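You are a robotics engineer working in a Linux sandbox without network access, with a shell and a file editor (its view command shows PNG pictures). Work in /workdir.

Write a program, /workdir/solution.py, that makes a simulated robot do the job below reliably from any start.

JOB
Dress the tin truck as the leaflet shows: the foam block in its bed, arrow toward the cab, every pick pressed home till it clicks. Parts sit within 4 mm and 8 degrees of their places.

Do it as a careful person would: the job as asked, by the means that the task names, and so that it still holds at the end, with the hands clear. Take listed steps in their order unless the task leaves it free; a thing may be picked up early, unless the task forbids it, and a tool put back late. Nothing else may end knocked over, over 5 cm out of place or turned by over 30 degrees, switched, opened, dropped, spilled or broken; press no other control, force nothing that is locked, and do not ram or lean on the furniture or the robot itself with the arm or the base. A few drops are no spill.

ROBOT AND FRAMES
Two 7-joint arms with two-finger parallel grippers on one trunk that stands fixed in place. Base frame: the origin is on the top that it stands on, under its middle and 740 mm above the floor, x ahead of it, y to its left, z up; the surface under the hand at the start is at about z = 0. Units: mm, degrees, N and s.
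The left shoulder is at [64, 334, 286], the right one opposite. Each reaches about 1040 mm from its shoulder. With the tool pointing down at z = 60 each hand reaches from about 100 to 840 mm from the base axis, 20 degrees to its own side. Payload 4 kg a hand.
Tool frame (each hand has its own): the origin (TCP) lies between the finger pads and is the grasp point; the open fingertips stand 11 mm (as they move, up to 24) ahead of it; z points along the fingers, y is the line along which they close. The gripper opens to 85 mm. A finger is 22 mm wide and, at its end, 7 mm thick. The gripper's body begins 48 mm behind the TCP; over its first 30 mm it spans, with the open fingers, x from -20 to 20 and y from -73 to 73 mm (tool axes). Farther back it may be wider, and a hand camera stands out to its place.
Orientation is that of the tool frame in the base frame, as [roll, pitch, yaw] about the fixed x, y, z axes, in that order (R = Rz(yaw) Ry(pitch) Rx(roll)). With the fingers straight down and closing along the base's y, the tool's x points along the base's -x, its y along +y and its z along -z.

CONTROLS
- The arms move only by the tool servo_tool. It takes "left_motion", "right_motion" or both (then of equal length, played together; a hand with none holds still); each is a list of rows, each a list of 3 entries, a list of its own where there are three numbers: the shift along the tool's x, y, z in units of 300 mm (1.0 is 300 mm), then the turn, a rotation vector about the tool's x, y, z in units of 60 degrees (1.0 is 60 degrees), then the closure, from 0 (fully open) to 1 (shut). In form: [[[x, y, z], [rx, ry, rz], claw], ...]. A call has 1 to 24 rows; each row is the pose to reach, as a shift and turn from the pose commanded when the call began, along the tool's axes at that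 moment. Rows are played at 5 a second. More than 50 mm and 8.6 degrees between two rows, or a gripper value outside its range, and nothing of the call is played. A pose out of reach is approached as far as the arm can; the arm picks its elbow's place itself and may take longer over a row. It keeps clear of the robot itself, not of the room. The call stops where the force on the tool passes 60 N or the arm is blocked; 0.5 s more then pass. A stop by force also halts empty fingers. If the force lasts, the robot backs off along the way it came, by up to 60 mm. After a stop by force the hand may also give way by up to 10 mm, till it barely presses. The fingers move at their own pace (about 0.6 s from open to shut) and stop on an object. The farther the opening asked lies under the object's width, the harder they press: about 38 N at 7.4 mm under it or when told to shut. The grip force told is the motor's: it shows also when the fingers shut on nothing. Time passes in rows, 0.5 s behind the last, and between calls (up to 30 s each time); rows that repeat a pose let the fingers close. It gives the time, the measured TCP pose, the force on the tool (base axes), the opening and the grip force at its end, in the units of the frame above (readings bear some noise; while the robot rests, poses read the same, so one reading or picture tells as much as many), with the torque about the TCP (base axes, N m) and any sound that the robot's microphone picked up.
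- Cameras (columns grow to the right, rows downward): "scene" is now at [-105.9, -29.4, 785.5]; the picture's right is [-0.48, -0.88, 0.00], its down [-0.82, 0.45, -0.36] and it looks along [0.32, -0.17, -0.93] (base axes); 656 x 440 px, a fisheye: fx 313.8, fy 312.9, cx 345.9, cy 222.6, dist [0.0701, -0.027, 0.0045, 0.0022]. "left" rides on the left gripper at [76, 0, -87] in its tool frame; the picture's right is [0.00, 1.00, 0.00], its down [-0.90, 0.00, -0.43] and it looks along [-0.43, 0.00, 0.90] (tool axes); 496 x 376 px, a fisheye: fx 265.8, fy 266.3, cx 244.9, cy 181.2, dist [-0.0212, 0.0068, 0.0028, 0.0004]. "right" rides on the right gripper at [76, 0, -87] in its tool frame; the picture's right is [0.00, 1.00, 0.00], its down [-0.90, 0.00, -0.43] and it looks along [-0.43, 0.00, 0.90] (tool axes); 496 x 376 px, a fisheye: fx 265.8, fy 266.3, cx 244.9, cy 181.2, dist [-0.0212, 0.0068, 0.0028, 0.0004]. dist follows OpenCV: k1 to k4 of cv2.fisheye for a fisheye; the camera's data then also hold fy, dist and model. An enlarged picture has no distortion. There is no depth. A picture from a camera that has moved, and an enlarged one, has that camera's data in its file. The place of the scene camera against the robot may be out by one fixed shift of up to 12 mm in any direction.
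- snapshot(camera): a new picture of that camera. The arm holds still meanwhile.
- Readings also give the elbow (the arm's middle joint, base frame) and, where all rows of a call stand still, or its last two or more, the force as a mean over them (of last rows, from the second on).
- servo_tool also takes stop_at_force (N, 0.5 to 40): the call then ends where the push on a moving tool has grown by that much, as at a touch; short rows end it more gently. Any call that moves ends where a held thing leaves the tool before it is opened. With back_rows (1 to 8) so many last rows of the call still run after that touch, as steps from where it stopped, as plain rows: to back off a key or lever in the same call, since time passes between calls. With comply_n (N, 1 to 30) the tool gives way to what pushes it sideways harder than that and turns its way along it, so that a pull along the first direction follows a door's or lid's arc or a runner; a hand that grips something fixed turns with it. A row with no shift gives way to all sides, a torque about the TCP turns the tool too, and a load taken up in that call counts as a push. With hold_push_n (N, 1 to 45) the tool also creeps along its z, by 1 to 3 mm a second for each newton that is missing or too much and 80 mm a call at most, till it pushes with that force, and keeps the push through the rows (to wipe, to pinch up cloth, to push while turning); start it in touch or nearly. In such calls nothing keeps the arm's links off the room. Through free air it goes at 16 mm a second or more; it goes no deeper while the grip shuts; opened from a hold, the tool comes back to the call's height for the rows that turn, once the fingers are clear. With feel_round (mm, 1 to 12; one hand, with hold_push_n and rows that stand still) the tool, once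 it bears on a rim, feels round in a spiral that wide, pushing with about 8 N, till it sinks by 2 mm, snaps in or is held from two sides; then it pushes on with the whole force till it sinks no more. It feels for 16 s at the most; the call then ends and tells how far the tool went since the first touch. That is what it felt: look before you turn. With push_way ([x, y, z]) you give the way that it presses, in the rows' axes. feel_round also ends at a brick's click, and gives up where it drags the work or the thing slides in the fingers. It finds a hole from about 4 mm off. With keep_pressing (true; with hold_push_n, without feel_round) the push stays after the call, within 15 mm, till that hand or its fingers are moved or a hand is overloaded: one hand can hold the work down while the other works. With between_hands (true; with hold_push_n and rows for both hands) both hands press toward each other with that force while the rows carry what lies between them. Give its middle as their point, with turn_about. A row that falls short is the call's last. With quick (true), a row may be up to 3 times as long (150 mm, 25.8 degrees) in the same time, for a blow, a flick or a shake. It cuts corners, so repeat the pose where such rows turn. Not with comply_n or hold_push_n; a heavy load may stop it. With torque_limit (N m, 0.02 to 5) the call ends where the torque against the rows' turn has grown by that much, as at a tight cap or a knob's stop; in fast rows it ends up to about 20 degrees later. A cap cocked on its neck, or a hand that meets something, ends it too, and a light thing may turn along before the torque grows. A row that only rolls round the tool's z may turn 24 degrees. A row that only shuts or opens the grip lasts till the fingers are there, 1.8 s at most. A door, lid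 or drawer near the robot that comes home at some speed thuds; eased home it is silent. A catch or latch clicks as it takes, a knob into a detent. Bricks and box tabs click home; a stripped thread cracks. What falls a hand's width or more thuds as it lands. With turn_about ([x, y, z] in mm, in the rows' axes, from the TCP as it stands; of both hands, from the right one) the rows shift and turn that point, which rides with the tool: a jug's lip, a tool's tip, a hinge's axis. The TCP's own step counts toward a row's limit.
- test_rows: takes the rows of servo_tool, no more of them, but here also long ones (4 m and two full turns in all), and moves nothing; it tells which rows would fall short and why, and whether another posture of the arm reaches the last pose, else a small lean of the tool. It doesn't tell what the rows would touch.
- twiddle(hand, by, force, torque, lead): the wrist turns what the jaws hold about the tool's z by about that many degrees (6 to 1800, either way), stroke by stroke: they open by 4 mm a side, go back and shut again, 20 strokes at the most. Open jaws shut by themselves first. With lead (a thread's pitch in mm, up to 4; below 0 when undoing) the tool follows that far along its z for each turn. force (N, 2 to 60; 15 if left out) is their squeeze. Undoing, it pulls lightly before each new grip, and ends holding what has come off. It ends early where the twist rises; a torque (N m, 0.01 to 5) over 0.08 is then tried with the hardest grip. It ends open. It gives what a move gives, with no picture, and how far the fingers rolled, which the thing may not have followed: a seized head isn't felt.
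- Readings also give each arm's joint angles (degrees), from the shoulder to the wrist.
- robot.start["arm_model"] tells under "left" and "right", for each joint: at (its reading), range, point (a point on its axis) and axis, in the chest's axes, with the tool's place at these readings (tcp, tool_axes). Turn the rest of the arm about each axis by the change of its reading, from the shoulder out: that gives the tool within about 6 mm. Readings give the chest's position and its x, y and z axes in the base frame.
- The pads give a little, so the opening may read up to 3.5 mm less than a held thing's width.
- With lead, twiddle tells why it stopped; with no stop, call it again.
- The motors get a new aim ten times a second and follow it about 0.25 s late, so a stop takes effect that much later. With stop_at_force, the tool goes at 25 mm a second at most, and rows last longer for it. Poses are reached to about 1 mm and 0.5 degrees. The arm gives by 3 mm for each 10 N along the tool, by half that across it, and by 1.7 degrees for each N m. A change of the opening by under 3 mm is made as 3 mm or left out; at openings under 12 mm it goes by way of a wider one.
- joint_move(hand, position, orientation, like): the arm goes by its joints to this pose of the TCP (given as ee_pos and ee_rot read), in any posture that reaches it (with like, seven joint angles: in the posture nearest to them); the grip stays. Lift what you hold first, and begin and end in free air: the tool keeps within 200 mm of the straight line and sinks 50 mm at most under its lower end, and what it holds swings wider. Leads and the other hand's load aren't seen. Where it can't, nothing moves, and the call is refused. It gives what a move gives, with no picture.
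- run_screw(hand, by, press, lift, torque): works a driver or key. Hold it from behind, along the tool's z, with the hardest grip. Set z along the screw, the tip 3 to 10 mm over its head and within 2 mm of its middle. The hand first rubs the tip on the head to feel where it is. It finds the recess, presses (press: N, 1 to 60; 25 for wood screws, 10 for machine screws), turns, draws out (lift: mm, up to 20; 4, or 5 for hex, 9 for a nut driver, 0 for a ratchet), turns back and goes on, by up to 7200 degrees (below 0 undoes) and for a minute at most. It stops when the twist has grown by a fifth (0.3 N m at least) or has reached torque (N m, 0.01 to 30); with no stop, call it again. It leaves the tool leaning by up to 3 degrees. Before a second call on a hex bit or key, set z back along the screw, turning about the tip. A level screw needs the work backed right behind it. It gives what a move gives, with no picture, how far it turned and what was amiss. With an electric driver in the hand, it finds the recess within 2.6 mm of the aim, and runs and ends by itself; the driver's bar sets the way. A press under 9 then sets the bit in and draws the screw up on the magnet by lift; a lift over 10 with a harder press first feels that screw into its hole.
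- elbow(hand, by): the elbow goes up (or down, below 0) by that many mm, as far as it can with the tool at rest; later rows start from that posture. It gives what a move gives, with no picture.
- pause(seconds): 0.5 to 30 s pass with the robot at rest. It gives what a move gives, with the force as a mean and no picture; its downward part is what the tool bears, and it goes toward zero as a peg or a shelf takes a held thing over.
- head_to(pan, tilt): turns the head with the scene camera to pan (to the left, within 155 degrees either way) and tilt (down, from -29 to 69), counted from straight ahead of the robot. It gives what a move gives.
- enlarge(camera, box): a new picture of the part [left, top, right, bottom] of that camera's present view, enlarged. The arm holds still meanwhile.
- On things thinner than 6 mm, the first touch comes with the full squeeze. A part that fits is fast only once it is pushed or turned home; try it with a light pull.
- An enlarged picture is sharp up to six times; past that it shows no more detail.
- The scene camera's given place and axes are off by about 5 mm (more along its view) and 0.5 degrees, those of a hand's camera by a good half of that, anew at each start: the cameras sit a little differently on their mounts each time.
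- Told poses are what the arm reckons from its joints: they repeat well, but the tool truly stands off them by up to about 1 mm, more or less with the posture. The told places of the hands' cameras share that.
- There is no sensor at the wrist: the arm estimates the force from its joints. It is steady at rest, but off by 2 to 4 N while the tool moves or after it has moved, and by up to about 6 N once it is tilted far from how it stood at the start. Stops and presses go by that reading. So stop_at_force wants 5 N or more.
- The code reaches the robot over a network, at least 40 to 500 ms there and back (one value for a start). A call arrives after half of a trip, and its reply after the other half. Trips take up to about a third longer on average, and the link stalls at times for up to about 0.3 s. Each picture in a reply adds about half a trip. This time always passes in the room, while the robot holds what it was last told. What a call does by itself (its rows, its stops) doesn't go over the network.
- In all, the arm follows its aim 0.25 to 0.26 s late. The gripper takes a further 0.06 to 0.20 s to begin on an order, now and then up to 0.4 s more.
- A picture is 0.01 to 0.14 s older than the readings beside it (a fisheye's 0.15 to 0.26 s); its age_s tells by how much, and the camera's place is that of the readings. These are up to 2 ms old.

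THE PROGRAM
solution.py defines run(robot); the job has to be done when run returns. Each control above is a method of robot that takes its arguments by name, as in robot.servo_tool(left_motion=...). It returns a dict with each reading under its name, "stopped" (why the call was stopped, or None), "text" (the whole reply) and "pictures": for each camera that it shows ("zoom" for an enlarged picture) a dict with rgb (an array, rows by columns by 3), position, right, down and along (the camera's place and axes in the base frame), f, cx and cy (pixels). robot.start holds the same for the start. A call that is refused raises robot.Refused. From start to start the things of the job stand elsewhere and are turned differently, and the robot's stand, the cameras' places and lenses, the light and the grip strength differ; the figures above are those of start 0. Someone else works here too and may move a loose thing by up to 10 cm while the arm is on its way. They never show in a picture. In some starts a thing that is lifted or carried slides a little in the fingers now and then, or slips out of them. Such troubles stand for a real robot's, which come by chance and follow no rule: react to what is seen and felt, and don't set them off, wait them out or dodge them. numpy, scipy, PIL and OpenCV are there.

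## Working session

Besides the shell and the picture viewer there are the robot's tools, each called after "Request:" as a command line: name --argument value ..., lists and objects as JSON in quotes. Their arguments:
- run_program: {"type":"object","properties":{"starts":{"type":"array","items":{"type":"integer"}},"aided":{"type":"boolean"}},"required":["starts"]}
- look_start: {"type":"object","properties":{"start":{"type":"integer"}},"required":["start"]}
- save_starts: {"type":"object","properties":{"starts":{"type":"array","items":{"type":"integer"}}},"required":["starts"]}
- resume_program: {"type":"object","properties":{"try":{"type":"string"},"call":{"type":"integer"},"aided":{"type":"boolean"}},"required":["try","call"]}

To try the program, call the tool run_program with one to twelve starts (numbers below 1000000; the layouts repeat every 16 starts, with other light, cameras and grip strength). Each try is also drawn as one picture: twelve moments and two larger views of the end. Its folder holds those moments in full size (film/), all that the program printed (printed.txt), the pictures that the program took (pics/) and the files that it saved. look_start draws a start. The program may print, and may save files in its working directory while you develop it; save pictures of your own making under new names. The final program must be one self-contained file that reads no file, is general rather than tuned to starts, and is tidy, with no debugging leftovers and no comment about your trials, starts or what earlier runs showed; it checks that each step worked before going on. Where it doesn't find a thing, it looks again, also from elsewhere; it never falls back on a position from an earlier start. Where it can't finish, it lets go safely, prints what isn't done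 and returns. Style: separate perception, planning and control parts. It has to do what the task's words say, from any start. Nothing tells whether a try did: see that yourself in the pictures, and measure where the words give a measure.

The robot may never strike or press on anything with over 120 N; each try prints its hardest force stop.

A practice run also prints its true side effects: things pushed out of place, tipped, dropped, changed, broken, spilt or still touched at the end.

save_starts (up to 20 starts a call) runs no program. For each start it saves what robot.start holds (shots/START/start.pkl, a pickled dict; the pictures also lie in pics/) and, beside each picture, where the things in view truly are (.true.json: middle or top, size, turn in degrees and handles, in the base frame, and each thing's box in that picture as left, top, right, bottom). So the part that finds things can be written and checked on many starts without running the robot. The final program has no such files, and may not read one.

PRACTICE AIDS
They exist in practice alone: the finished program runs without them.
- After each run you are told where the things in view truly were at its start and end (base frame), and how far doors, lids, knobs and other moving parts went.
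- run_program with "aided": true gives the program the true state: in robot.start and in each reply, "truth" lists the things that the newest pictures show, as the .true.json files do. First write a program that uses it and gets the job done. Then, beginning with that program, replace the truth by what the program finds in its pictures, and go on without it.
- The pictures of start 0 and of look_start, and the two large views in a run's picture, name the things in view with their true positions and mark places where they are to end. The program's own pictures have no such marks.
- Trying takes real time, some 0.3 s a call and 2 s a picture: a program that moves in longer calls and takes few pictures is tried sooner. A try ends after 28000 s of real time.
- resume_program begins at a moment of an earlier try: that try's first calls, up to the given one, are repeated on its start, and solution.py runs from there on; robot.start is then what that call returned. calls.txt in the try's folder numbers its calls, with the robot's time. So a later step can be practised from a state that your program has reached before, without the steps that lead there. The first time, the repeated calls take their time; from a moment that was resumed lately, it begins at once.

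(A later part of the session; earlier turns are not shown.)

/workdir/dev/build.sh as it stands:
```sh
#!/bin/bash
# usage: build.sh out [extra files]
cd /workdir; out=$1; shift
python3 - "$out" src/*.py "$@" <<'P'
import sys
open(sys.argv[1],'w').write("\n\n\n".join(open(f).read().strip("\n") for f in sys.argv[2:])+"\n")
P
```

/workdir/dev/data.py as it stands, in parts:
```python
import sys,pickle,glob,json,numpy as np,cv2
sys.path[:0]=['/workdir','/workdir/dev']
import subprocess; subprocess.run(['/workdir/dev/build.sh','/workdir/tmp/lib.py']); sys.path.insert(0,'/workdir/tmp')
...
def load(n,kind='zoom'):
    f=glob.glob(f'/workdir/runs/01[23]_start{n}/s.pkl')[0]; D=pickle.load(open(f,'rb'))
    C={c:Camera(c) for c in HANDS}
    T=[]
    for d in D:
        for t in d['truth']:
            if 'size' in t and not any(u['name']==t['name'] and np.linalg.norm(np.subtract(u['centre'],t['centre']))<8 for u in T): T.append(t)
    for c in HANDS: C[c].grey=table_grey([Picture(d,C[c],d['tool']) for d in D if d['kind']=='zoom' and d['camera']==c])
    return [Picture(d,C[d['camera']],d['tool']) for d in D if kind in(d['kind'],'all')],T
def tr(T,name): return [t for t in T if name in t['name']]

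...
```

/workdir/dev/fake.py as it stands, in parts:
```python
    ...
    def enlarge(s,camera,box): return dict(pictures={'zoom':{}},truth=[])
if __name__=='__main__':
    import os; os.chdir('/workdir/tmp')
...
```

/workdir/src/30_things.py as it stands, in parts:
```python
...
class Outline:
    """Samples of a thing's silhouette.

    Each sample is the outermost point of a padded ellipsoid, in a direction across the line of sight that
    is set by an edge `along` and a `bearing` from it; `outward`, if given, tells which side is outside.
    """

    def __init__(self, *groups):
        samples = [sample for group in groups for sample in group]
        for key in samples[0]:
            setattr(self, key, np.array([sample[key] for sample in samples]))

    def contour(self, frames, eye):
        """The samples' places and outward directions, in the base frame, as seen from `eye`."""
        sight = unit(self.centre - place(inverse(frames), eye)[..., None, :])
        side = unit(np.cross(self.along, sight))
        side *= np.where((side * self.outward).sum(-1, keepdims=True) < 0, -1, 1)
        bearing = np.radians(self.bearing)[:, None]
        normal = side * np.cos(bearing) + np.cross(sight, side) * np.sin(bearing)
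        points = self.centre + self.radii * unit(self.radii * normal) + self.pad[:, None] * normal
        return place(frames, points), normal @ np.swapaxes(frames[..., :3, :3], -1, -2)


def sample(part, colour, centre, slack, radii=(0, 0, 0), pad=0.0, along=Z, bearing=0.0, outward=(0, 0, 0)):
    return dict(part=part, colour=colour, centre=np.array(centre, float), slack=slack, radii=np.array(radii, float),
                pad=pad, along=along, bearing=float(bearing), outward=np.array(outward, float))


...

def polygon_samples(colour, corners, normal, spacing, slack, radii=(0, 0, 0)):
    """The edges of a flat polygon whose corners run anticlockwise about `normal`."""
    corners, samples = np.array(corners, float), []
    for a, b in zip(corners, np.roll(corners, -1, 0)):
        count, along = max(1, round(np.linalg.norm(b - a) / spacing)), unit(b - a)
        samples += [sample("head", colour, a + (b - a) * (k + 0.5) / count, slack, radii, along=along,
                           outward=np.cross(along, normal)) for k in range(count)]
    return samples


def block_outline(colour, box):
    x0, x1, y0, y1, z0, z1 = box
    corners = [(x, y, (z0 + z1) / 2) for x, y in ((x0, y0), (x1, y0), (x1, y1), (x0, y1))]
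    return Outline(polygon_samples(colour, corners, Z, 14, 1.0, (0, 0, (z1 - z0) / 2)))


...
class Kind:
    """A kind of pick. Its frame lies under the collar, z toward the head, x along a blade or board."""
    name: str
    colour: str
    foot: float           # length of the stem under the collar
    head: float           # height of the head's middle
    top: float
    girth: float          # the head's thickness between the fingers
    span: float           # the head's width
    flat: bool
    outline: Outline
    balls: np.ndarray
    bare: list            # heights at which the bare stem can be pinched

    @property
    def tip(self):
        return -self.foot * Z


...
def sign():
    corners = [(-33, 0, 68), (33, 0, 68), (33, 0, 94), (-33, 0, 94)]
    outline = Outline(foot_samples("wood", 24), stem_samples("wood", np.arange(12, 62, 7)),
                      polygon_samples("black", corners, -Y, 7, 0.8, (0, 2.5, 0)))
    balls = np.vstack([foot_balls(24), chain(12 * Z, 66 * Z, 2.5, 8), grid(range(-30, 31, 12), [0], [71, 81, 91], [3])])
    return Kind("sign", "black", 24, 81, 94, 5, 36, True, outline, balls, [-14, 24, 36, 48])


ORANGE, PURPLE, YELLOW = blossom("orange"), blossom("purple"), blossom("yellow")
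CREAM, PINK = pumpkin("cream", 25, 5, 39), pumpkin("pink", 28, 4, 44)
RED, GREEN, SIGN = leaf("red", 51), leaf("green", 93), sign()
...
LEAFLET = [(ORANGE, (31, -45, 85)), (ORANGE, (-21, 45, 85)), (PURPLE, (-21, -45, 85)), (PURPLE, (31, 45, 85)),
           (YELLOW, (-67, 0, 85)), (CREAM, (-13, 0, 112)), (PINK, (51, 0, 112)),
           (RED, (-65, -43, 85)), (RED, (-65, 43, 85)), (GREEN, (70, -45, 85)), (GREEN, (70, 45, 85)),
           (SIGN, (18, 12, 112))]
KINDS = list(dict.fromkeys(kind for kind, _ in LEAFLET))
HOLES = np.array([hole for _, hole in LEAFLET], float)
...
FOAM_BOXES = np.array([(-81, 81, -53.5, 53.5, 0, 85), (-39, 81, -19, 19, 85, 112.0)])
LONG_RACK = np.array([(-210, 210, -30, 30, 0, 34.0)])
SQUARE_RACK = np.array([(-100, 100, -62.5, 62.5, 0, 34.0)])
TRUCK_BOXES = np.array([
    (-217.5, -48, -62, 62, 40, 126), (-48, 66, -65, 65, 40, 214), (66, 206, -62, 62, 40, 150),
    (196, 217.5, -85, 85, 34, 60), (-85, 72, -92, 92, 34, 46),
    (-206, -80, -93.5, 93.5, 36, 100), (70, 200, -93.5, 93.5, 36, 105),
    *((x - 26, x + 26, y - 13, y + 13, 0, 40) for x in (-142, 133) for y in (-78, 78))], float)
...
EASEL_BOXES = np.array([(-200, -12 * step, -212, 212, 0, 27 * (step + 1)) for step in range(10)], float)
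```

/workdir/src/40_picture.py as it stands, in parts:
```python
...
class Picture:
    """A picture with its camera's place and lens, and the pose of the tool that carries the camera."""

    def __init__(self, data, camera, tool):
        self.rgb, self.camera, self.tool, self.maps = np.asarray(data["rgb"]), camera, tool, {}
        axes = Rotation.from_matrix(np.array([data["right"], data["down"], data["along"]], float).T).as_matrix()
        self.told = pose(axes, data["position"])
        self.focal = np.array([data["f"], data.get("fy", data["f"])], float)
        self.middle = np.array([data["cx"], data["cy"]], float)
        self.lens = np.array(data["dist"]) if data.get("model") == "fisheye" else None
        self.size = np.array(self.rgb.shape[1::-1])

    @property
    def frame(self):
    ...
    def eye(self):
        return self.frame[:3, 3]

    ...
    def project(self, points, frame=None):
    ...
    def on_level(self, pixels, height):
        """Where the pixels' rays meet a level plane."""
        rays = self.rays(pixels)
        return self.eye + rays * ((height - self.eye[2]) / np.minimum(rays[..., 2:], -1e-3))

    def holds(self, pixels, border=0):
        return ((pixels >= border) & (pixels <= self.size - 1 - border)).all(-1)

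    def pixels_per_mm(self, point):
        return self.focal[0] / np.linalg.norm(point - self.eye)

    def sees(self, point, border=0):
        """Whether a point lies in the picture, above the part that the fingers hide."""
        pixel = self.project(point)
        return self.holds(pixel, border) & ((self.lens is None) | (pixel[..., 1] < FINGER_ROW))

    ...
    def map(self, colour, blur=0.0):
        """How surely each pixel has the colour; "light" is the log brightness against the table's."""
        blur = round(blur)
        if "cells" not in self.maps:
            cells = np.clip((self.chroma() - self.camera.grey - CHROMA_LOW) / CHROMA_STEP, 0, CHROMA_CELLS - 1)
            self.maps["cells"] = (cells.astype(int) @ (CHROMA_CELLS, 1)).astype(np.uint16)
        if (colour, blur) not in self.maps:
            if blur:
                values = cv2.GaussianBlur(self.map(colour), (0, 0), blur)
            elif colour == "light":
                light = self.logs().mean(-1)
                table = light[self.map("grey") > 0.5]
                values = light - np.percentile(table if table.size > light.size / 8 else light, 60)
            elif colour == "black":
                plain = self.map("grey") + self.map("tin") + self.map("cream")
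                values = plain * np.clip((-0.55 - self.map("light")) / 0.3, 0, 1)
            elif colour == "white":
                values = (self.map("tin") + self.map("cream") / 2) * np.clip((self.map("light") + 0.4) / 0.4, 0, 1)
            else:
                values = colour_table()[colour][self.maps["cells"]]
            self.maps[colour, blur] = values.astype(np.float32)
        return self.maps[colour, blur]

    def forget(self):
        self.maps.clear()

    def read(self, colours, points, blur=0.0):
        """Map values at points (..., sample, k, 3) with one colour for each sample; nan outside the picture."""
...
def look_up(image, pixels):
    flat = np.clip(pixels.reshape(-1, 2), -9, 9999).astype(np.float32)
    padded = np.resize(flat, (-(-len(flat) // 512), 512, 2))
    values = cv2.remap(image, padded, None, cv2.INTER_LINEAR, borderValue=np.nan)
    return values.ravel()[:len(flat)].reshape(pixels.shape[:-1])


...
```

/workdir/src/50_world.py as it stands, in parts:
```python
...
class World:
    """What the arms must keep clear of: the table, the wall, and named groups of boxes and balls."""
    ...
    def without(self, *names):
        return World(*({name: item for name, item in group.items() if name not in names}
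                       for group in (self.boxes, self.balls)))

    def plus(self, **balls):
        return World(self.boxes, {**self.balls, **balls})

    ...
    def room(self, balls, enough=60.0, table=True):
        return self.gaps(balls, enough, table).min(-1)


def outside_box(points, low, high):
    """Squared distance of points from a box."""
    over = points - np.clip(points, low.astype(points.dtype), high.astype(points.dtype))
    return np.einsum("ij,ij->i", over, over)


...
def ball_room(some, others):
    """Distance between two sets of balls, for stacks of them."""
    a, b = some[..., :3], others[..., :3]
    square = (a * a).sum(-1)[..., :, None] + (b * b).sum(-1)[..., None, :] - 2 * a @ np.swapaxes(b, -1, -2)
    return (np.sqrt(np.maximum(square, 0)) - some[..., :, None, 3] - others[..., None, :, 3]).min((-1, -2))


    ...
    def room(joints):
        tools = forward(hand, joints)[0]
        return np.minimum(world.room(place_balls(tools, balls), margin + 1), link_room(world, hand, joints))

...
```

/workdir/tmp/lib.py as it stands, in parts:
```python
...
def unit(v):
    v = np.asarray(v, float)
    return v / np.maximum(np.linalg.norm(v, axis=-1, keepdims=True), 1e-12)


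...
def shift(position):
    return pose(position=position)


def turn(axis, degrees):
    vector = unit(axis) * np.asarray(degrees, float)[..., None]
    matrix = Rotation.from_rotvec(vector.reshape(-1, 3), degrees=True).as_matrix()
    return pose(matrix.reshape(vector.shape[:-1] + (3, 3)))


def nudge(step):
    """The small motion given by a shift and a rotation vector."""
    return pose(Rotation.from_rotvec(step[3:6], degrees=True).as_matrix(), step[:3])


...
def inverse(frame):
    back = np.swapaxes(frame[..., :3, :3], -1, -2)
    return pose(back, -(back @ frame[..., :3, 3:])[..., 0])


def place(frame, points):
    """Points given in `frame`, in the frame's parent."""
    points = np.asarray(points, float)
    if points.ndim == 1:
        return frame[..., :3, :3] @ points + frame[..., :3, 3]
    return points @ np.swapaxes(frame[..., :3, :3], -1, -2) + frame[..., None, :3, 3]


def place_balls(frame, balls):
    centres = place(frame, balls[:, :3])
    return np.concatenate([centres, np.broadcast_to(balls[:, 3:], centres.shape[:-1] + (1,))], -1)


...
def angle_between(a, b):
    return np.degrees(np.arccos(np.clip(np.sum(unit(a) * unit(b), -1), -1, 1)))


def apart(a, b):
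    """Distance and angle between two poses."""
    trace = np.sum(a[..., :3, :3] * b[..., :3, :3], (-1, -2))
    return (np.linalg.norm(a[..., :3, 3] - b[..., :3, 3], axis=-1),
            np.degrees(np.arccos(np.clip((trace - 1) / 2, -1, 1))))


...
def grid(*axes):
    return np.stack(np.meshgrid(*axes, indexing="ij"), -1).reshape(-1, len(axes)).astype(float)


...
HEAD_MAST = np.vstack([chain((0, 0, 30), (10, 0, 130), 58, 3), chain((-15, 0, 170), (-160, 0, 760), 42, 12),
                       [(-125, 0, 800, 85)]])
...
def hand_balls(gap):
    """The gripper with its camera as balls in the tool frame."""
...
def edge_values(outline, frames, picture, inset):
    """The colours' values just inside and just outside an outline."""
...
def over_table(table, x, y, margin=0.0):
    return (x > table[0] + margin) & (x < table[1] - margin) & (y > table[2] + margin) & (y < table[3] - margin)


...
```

View /workdir/tmp/o.png

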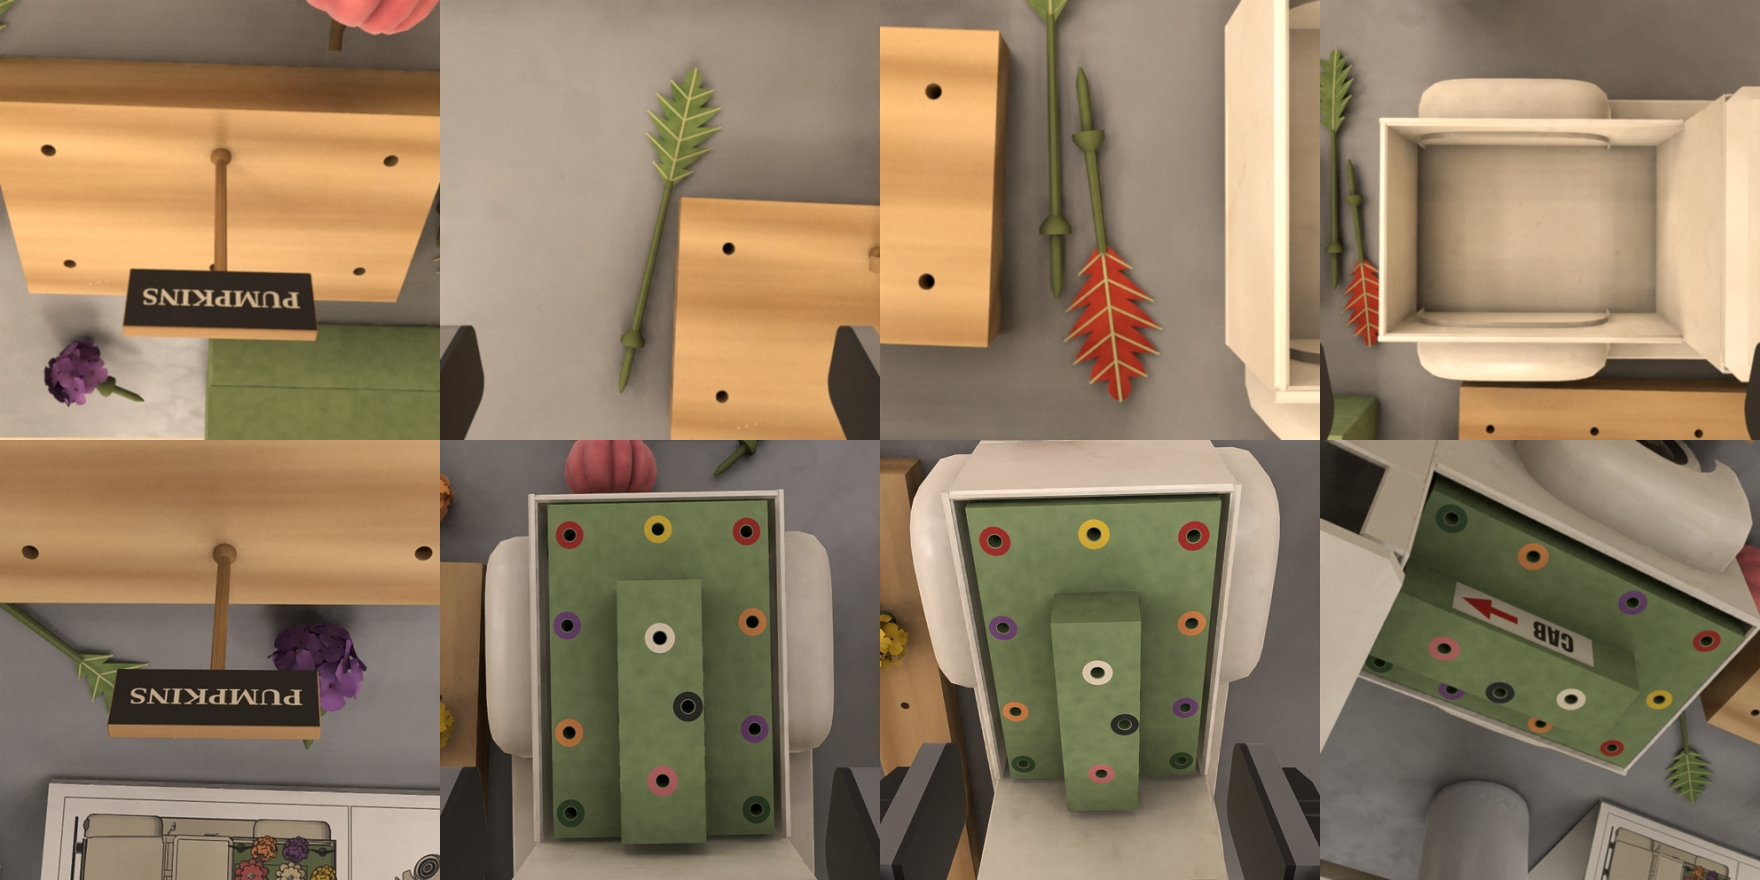

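```bash
cd /workdir && export OMP_NUM_THREADS=1 OPENBLAS_NUM_THREADS=1; python3 - <<'E'
import re
p='src/30_things.py'; s=open(p).read()
s=s.replace('''    is set by an edge `along` and a `bearing` from it; `outward`, if given, tells which side is outside.
''','''    is set by an edge `along` and a `bearing` from it; `outward`, if given, tells which side is outside,
    and `face` moves the sample onto the nearer face of a board.
''')
s=s.replace('''        points = self.centre + self.radii * unit(self.radii * normal) + self.pad[:, None] * normal
''','''        points = (self.centre + self.radii * unit(self.radii * normal) + self.pad[:, None] * normal
                  - self.face * np.sign(sight))
''')
s=s.replace('''def sample(part, colour, centre, slack, radii=(0, 0, 0), pad=0.0, along=Z, bearing=0.0, outward=(0, 0, 0)):
    return dict(part=part, colour=colour, centre=np.array(centre, float), slack=slack, radii=np.array(radii, float),
                pad=pad, along=along, bearing=float(bearing), outward=np.array(outward, float))
''','''def sample(part, colour, centre, slack, radii=0 * Z, pad=0.0, along=Z, bearing=0.0, outward=0 * Z, face=0 * Z):
    return dict(part=part, colour=colour, centre=centre, slack=slack, radii=radii, pad=pad, along=along,
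                bearing=bearing, outward=outward, face=face)
''')
s=s.replace("np.array([sample[key] for sample in samples]))","np.array([sample[key] for sample in samples]))")
s=s.replace('''def polygon_samples(colour, corners, normal, spacing, slack, radii=(0, 0, 0)):''','''def polygon_samples(colour, corners, normal, spacing, slack, **shape):''')
s=s.replace('''slack, radii, along=along,
                           outward=np.cross(along, normal)) for k in range(count)]''','''slack, along=along,
                           outward=np.cross(along, normal), **shape) for k in range(count)]''')
s=s.replace("Z, 14, 1.0, (0, 0, (z1 - z0) / 2)))","Z, 14, 1.0, radii=(z1 - z0) / 2 * Z))")
s=s.replace('''polygon_samples("black", corners, -Y, 7, 0.8, (0, 2.5, 0)))''','''polygon_samples("black", corners, -Y, 7, 0.6, face=2.5 * Y))''')
s=s.replace('''    bare: list            # heights at which the bare stem can be pinched
''','''    bare: list            # heights at which the bare stem can be pinched
    stem_share: float = 0.5    # how much the stem counts in recognising it
''')
s=s.replace("[-14, 24, 36, 48])","[-14, 24, 36, 48], 0.15)")
s=s.replace('''SQUARE_RACK = np.array([(-100, 100, -62.5, 62.5, 0, 34.0)])
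''','''SQUARE_RACK = np.array([(-100, 100, -62.5, 62.5, 0, 34.0)])
RACKS = {"long rack": (LONG_RACK, grid(np.linspace(-187.5, 187.5, 6), [0], [34])),
         "square rack": (SQUARE_RACK, grid([-75, 0, 75], [-37.5, 37.5], [34]))}    # boxes and holes
''')
open(p,'w').write(s)

p='src/40_picture.py'; s=open(p).read()
s=s.replace('''(-0.55 - self.map("light")) / 0.3''','''(-0.28 - self.map("light")) / 0.25''')
s=s.replace('''    """A picture with its camera's place and lens, and the pose of the tool that carries the camera."""

    def __init__(self, data, camera, tool):
        self.rgb, self.camera, self.tool, self.maps = np.asarray(data["rgb"]), camera, tool, {}
''','''    """A picture with its camera's place and lens, and the robot's parts (as balls) that may hide things in it."""

    def __init__(self, data, camera, robot_balls):
        self.rgb, self.camera, self.robot_balls, self.maps = np.asarray(data["rgb"]), camera, robot_balls, {}
''')
open(p,'w').write(s)

p='src/50_world.py'; s=open(p).read()
s=s.replace('''

def outside_box(''','''
    def depth(self, origins, rays):
        """How far rays run before they meet a box or a ball."""
        origins = np.broadcast_to(origins, rays.shape)
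        depth = np.full(rays.shape[:-1], np.inf)
        for frame, boxes in self.boxes.values():
            start, along = place(inverse(frame), origins)[..., None, :], (rays @ frame[:3, :3])[..., None, :] + 1e-9
            low, high = (boxes[:, 0::2] - start) / along, (boxes[:, 1::2] - start) / along
            enter, leave = np.minimum(low, high).max(-1), np.maximum(low, high).min(-1)
            depth = np.minimum(depth, np.where((enter < leave) & (enter > 0), enter, np.inf).min(-1))
        for balls in self.balls.values():
            depth = np.minimum(depth, ball_depth(balls, origins, rays))
        return depth


def ball_depth(balls, origins, rays):
    """How far rays run before they meet a ball; balls round a ray's origin don't count."""
    centres = balls[:, :3]
    along = rays @ centres.T - (origins * rays).sum(-1, keepdims=True)
    outside = ((centres ** 2).sum(1) - balls[:, 3] ** 2 - 2 * origins @ centres.T
               + (origins * origins).sum(-1, keepdims=True))
    meets = (along > 0) & (outside > 0) & (along ** 2 > outside)
    return np.where(meets, along - np.sqrt(np.abs(along ** 2 - outside)), np.inf).min(-1)


def outside_box(''',1)
open(p,'w').write(s)
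E
cat > src/44_picks.py <<'E'
# =============================================================================
# Perception: the picks
# =============================================================================

CLEAR, SURE, LIKELY, UNSEEN = 0.6, 0.48, 0.36, 0.3    # scores of a pick, and of its parts that no picture shows


@dataclass(eq=False)
class Pick:
    kind: Kind
    frame: np.ndarray
    score: float = 0.0
    spread: float = 9.0    # how far its head or tip may be off

    @property
    def head(self):
        return place(self.frame, self.kind.head * Z)

    @property
    def tip(self):
        return place(self.frame, self.kind.tip)

    @property
    def middle(self):
        return place(self.frame, (self.kind.top - self.kind.foot) / 2 * Z)

    @property
    def balls(self):
        return place_balls(self.frame, self.kind.balls)

    def overlaps(self, other):
        return min(np.linalg.norm(self.head - other.head) - 25, apart(self.frame, other.frame)[0] - 10) < 0


def unhidden(kind, frame, eyes, screens):
    """For each eye, which of a pick's outline samples neither the screens nor its own head hide."""
    points = kind.outline.contour(frame[None], eyes[:, None])[0] if False else None
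    return points


def in_view(kind, frame, picture, screens):
    """Which of a pick's outline samples neither the screens, the robot nor its own head hide."""
    offsets = kind.outline.contour(frame, picture.eye)[0] - picture.eye
    rays, distance = unit(offsets), np.linalg.norm(offsets, axis=-1)
    free = screens.plus(robot=picture.robot_balls).depth(picture.eye, rays) > distance - 3
    head = place_balls(frame, kind.balls[kind.balls[:, 3] > 10])
    if len(head):
        free &= (ball_depth(head, picture.eye, rays) > distance) | (kind.outline.part == "head")
    return free


def pick_score(kind, views, inset=1.5):
    """How well a pick shows in (picture, frames, samples in view) triples: 1 at best."""
    stem = kind.outline.part == "stem"
    total, count = 0.2 * UNSEEN, 0.2
    for picture, frames, free in views:
        inside, outside = edge_values(kind.outline, frames, picture, np.where(stem, inset, 2.5 if kind is SIGN else 5))
        value = inside - np.where(stem | (kind is SIGN), 1, 0.6) * outside
        seen = np.isfinite(value) & free
        total, count = total + np.where(seen, value, 0), count + seen
    return (total / count) @ np.where(stem, kind.stem_share / stem.sum(), (1 - kind.stem_share) / (~stem).sum())


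def edge_offsets(outline, frame, picture, reach):
    """For each sample: its place, its outward direction, how far out the edge is seen, and how clearly."""
    points, normals = outline.contour(frame, picture.eye)
    steps = np.linspace(-1, 1, 29) * (reach + 1.5 + 1.5 * outline.slack[:, None])
    values = picture.read(outline.colour, points[:, None] + normals[:, None] * steps[..., None])
    seen = np.isfinite(values).all(1)
    values, rows = np.nan_to_num(values), np.arange(len(points))
    total = np.cumsum(values - 0.5, 1)
    run = total - np.minimum(np.minimum.accumulate(total, 1), 0)
    last = run.argmax(1)
    after = np.minimum(last + 1, 28)
    spacing = steps[:, 1] - steps[:, 0]
    share = (values[rows, last] - 0.5) / np.maximum(values[rows, last] - values[rows, after], 1e-3)
    clear = np.clip(run[rows, last] * spacing / 0.8, 0, 1) * (last < 27) * seen
    return points, normals, steps[rows, last] + np.clip(share, 0, 1) * spacing, clear


def fit_pick(kind, guess, pictures, screens, drift, handle=None, slack=(15, 15, 15, 20, 20, 30),
             reaches=(7, 5, 3, 2, 1.5, 1)):
    """Fit a pick to the edges in the pictures.

    `drift` is how far each camera may be off. `slack` is how far the guess may be off, along and about the axes
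    of `handle`.
    """
    handle = guess @ shift(kind.head * Z) if handle is None else handle
    prior = 1 / np.concatenate([slack, np.repeat(np.broadcast_to(drift, len(pictures)), 3)]) ** 2
    steps, frame = np.zeros(len(prior)), guess
    for reach in reaches:
        rows = []
        for index, picture in enumerate(pictures):
            own = slice(6 + 3 * index, 9 + 3 * index)
            points, normals, offset, clear = edge_offsets(kind.outline, shift(steps[own]) @ frame, picture, reach)
            slope = np.zeros((len(points), len(steps)))
            slope[:, :3], slope[:, own] = normals @ handle[:3, :3], normals
            slope[:, 3:6] = np.radians(np.cross(points - place(handle, steps[:3]), normals) @ handle[:3, :3])
            noise = np.hypot(kind.outline.slack, 0.4 / picture.pixels_per_mm(points[0]))
            rows.append((slope, offset, clear * in_view(kind, frame, picture, screens), noise))
        slopes, offsets, clear, noise = map(np.concatenate, zip(*rows))
        change = np.zeros(len(steps))
        for tolerance in (reach, reach / 2, reach / 4, reach / 4):
            weight = clear / noise ** 2 / (1 + (offsets - slopes @ change) ** 2 / (noise ** 2 + tolerance ** 2)) ** 2
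            information = (slopes.T * weight) @ slopes + np.diag(prior)
            change = np.linalg.solve(information, slopes.T @ (weight * offsets) - prior * steps)
        steps += change
        frame = handle @ nudge(steps[:6]) @ inverse(handle) @ guess
    views = [(picture, shift(offset) @ frame, in_view(kind, frame, picture, screens))
             for picture, offset in zip(pictures, steps[6:].reshape(-1, 3))]
    ends = place(inverse(handle) @ frame, [kind.tip, kind.head * Z])
    levers = [np.hstack([np.eye(3), np.radians(np.cross(np.eye(3), end)).T]) for end in ends]
    covariance = np.linalg.inv(information)[:6, :6]
    spread = np.sqrt(max(np.linalg.eigvalsh(lever @ covariance @ lever.T)[-1] for lever in levers))
    return Pick(kind, frame, float(pick_score(kind, views)), float(spread))


def resting_pick(kind, guess, pictures, screens, drift):
    """Fit a pick; its score suffers if it would float in the air or sink into something."""
    pick = fit_pick(kind, guess, pictures, screens, drift)
    balls = pick.balls
    gaps = screens.gaps(balls)
    sunk = -min(gaps[kind.balls[:, 2] > 0].min(), (balls[:, 2] - balls[:, 3]).min())
    pick.score -= 0.01 * (max(0, sunk - 3 * drift - 3) + max(0, gaps.min() - 3 * drift - 3))
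    return pick


@functools.lru_cache(maxsize=None)
def attitudes(count, rolls):
    """Turns whose z axes are spread evenly over all directions; x is level at the first roll."""
    height, heading = 1 - (2 * np.arange(count) + 1) / count, np.arange(count) * 137.508
    frames = turn(Z, heading) @ turn(X, np.degrees(np.arccos(height)))
    return (frames[:, None] @ turn(Z, np.arange(rolls) * 180 / rolls)).reshape(-1, 4, 4)


def rough_scores(kind, frames, pictures):
    return pick_score(kind, [(picture, frames, True) for picture in pictures], 2.8)


def frames_through(kind, anchor, height, pictures):
    """The likeliest frames of a pick whose axis, at `height`, passes through `anchor`."""
    frames = shift(anchor) @ attitudes(*((1500, 3) if kind.flat else (500, 1))) @ shift(-height * Z)
    frames = frames[place(frames, [kind.tip, kind.top * Z])[..., 2].min(1) > -12]
    scores = rough_scores(kind, frames, pictures) + 0.03 * frames[:, 2, 2] * (not kind.flat)
    for _ in range(3):
        best = frames[scores.argmax()]
        scores[angle_between(frames[:, :3, 2], best[:3, 2]) < 12] = -1
        yield best


def peaks(picture, colour, size):
    """Pixels at which a patch of a colour, about `size` pixels in radius, stands out, and by how much."""
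    shrink = max(1, int(size / 4))
    small = cv2.resize(picture.map(colour), None, fx=1 / shrink, fy=1 / shrink, interpolation=cv2.INTER_AREA)
    patch, round_it = (cv2.GaussianBlur(small, (0, 0), share * size / shrink) for share in (0.55, 1.3))
    response = 2 * (patch - round_it)
    rows, columns = np.nonzero((response >= cv2.dilate(response, np.ones((7, 7)))) & (response > 0.2))
    return zip((np.column_stack([columns, rows]) + 0.5) * shrink - 0.5, response[rows, columns])


def anchors(colour, radius, rest, pictures, plausible):
    """Points at which the pictures agree on a patch of a colour, the best first; `rest` is its usual height."""
    heights, found = np.arange(4, 230, 4.0), []
    sizes = {picture: radius * picture.pixels_per_mm(picture.aim(rest)) for picture in pictures}
    for picture in pictures:
        for pixel, response in peaks(picture, colour, sizes[picture]):
            points = picture.on_level(np.tile(pixel, (len(heights), 1)), heights[:, None])
            total, count = np.zeros(len(heights)), np.full(len(heights), 0.3)
            for other in pictures:
                share = other.sees(points, 3) * unit(other.eye - points)[:, 2] ** 2
                if share.any():
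                    total += share * np.nan_to_num(look_up(other.map(colour, 0.3 * sizes[other]), other.project(points)))
                    count += share
            agreement = total / count + 0.1 * np.exp(-((heights - rest) / 15) ** 2)
            best = agreement.argmax()
            if picture.sees(points[best]) and unit(picture.eye - points[best])[2] > 0.25:
                found.append((agreement[best] * np.sqrt(response) * (1 if picture.lens is None else 0.8), points[best]))
    points = []
    for _, point in sorted(found, key=lambda item: -item[0]):
        if all(np.linalg.norm(point - other) > 22 for other in points) and plausible(point):
            points.append(point)
    return points


def clearest(pictures, point, count=4):
    """The pictures that show a point best."""
    seeing = [picture for picture in pictures if picture.sees(point, 5)]
    return sorted(seeing, key=lambda picture: -picture.pixels_per_mm(point) * unit(picture.eye - point)[2])[:count]


def candidates(kind, count, pictures, screens, seats, plausible, drift, known):
    """Picks of a kind that the pictures may show: standing in one of the seats, or at a patch of colour."""
    found = []
    for seat in seats:
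        frames = seat @ turn(Z, np.arange(0, 180, 12.0) if kind.flat else np.zeros(1))
        showing = clearest(pictures, place(seat, kind.head * Z))
        scores = rough_scores(kind, frames, showing) if showing else np.zeros(1)
        if scores.max() > 0.2:
            found.append(resting_pick(kind, frames[scores.argmax()], showing, screens, drift))
    rest = 5 if kind.flat else kind.girth / 2
    searches = [(kind.colour, 13 if kind.flat else 0.45 * kind.girth, rest, kind.head), ("stem", 6, rest + 2, 3)]
    for colour, radius, rest, height in searches[:1 if kind is SIGN else 2]:
        tries = count + 3
        for anchor in anchors(colour, radius, rest, pictures, plausible):
            clear = [pick for pick in distinct(found, known) if pick.score > CLEAR]
            if len(clear) >= count or not tries:
                break
            if all(ball_room(pick.balls, np.array([[*anchor, 0]])) > 8 for pick in clear + known):
                showing, tries = clearest(pictures, anchor), tries - 1
                found += [resting_pick(kind, frame, showing, screens, drift)
                          for frame in frames_through(kind, anchor, height, showing)]
    return [pick for pick in found if pick.score > LIKELY and plausible(pick.head, pick.tip)]


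def distinct(picks, known=()):
    """The best of the picks, without those that stand for the same thing as a better or a known one."""
    kept = []
    for pick in sorted(picks, key=lambda pick: -pick.score):
        if not any(pick.overlaps(other) for other in [*kept, *known]):
            kept.append(pick)
    return kept


def find_picks(wanted, pictures, screens, seats, plausible, drift, known=()):
    """As many as can be found of the `wanted` kinds, other than the `known` picks."""
    found, chosen = [], []
    for kind in sorted(set(wanted), key=SEARCH_ORDER.index):
        clear = [pick for pick in found if pick.score > CLEAR]
        found += candidates(kind, wanted.count(kind), pictures, screens, seats, plausible, drift, [*known, *clear])
        for picture in pictures:
            picture.forget(kind.colour)
    for pick in sorted(found, key=lambda pick: -pick.score):
        if sum(other.kind is pick.kind for other in chosen) < wanted.count(pick.kind):
            chosen += distinct([pick], [*known, *chosen])
    return chosen
E
python3 - <<'E'
p='/workdir/src/44_picks.py'; s=open(p).read()
a=s.index('def unhidden'); b=s.index('def in_view'); s=s[:a]+s[b:]
open(p,'w').write(s)
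p='/workdir/src/40_picture.py'; s=open(p).read()
s=s.replace('''    def forget(self):
        self.maps.clear()
''','''    def forget(self, colour):
        self.maps = {key: values for key, values in self.maps.items() if key[0] != colour}
''')
s=s.replace('''    def holds(self''','''    def aim(self, height):
        """Where the middle of the view meets a level plane."""
        ray = self.rays(self.size / (2, 2 if self.lens is None else 3.4))
        return self.eye + ray * (self.eye[2] - height) / max(0.3, -ray[2])

    def holds(self''')
open(p,'w').write(s)
p='/workdir/src/30_things.py'; s=open(p).read()
s=s.replace('KINDS = list(dict.fromkeys(kind for kind, _ in LEAFLET))','SEARCH_ORDER = [PURPLE, PINK, YELLOW, ORANGE, CREAM, RED, GREEN, SIGN]    # the plainest colours first')
open(p,'w').write(s)
p='/workdir/dev/data.py'; s=open(p).read()
s=s.replace("Picture(d,C[c],d['tool'])","Picture(d,C[c],None)").replace("Picture(d,C[d['camera']],d['tool'])","Picture(d,C[d['camera']],place_balls(d['tool'],hand_balls(85)))")
open(p,'w').write(s)
E
cat > tmp/t.py <<'E'
import sys,time; sys.path.insert(0,'/workdir/dev')
from data import *
import os
def statics(n,P):
    f=f'/workdir/tmp/st{n}.pkl'
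    if os.path.exists(f): return pickle.load(open(f,'rb'))
def worldof(S): return World({'truck':(S['truck'],TRUCK_BOXES),'easel':(S['easel'],EASEL_BOXES),'foam':(S['foam'],FOAM_BOXES),'long rack':(S['long'],LONG_RACK),'square rack':(S['square'],SQUARE_RACK)},dict(mast=HEAD_MAST))
def report(got,T):
    line=[]
    for p in got:
        kind=p.kind; tt=tr(T,kind.name); L={CREAM:77,PINK:82}.get(kind,kind.top+kind.foot); mid=place(p.frame,(L/2-kind.foot)*Z)
        t=min(tt,key=lambda t:np.linalg.norm(t['centre']-mid)) if tt else None
        e=np.linalg.norm(t['centre']-mid) if t else -1; dt=angle_between(p.frame[:3,2],Z)-t['tilt'] if t else 0
        if e>12 or abs(dt)>10 or not t or p.score<.6: line.append('%s %.2f'%(kind.name[:3],p.score)+(' [e%.0f dt%.0f t%d s%.1f]'%(e,dt,t['tilt'] if t else -1,p.spread)))
    for k in SEARCH_ORDER:
        if sum(p.kind is k for p in got)<sum(q is k for q,_ in LEAFLET): line.append('MISS '+k.name)
    return ', '.join(line)
if __name__=='__main__':
  for n in (map(int,sys.argv[1:]) if sys.argv[1:] else range(16,32)):
    P,T=load(n,'all'); S=statics(n,P); t0=time.time(); W=worldof(S)
    def plausible(*xs):
        b=np.array([[*x,0.] for x in xs])
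        return over_table(S['table'],b[:,0],b[:,1],-45).all() and W.without('long rack','square rack').room(b[:1],table=False)>-3
    seats=[S[r.split()[0]]@shift(h) for r,(b,H) in RACKS.items() for h in H]
    got=find_picks([k for k,_ in LEAFLET],P,W,seats,plausible,2.5)
    pickle.dump([(SEARCH_ORDER.index(p.kind),p.frame,p.score) for p in got],open(f'/workdir/tmp/pk{n}.pkl','wb'))
    print(n,report(got,T),round(time.time()-t0),flush=True)
E
python3 -c "
import sys; sys.path.insert(0,'dev'); import data"; (python3 tmp/t.py 16 17 18 19 20 21 22 23 > tmp/a.txt 2>&1 & sleep 2; python3 tmp/t.py 24 25 26 27 28 29 30 31 > tmp/b.txt 2>&1; wait); cat tmp/a.txt tmp/b.txt
```

```text
16 pin 0.61 [e6 dt-10 t84 s5.2], red 0.61 [e13 dt-1 t92 s5.0], cre 0.59 [e8 dt-9 t96 s5.4], ora 0.48 [e4 dt2 t90 s8.5], MISS sign 15
17 ora 0.66 [e3 dt14 t90 s4.8], cre 0.59 [e3 dt5 t96 s4.4], sig 0.42 [e563 dt76 t0 s3.6] 15
18 gre 0.57 [e12 dt-1 t91 s3.8], red 0.55 [e17 dt1 t92 s4.3], sig 0.55 [e464 dt113 t0 s22.0], ora 0.51 [e9 dt7 t90 s4.5] 19
19 pin 0.63 [e1 dt-10 t84 s4.1], ora 0.51 [e8 dt16 t12 s15.1], gre 0.41 [e3 dt2 t91 s3.7], MISS sign 16
20 MISS sign 13
21 yel 0.65 [e13 dt20 t90 s7.9], pin 0.62 [e9 dt21 t0 s4.3], cre 0.59 [e5 dt4 t96 s5.0], sig 0.37 [e12 dt9 t0 s3.5] 14
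22 yel 0.60 [e6 dt0 t0 s15.5], cre 0.56 [e4 dt5 t96 s5.3], MISS sign 14
23 ora 0.55 [e4 dt0 t0 s19.1], MISS sign 15
24 red 0.70 [e12 dt-1 t92 s4.0], gre 0.66 [e12 dt0 t91 s3.4], cre 0.54 [e17 dt52 t0 s5.3], MISS sign 14
25 yel 0.63 [e7 dt20 t90 s7.4], cre 0.63 [e8 dt12 t96 s5.4], gre 0.60 [e8 dt1 t91 s9.4], gre 0.59 [e3 dt1 t16 s3.6], sig 0.37 [e87 dt40 t0 s15.7] 16
26 pur 0.72 [e4 dt-13 t90 s5.5], ora 0.63 [e6 dt15 t90 s6.6], pur 0.58 [e4 dt1 t90 s5.4], ora 0.53 [e8 dt-20 t90 s17.3], sig 0.39 [e604 dt110 t0 s4.4], MISS red leaf 18
27 pin 0.60 [e6 dt-27 t57 s6.3], ora 0.58 [e9 dt5 t90 s4.3], yel 0.58 [e12 dt29 t3 s18.7], MISS sign 14
28 cre 0.56 [e8 dt-1 t137 s5.1], MISS sign 15
29 pin 0.59 [e4 dt-23 t84 s5.5], ora 0.59 [e6 dt6 t90 s4.4], sig 0.50 [e423 dt138 t0 s20.6], red 0.36 [e3 dt2 t0 s4.0] 18
30 yel 0.72 [e7 dt13 t90 s6.1], ora 0.66 [e14 dt3 t90 s5.8], pur 0.58 [e14 dt18 t90 s5.4], cre 0.56 [e20 dt15 t96 s6.6], MISS red leaf, MISS green leaf, MISS sign 20
31 ora 0.59 [e12 dt2 t90 s6.2], cre 0.49 [e5 dt-27 t96 s4.9], red 0.46 [e5 dt3 t0 s3.8], MISS sign 18
```

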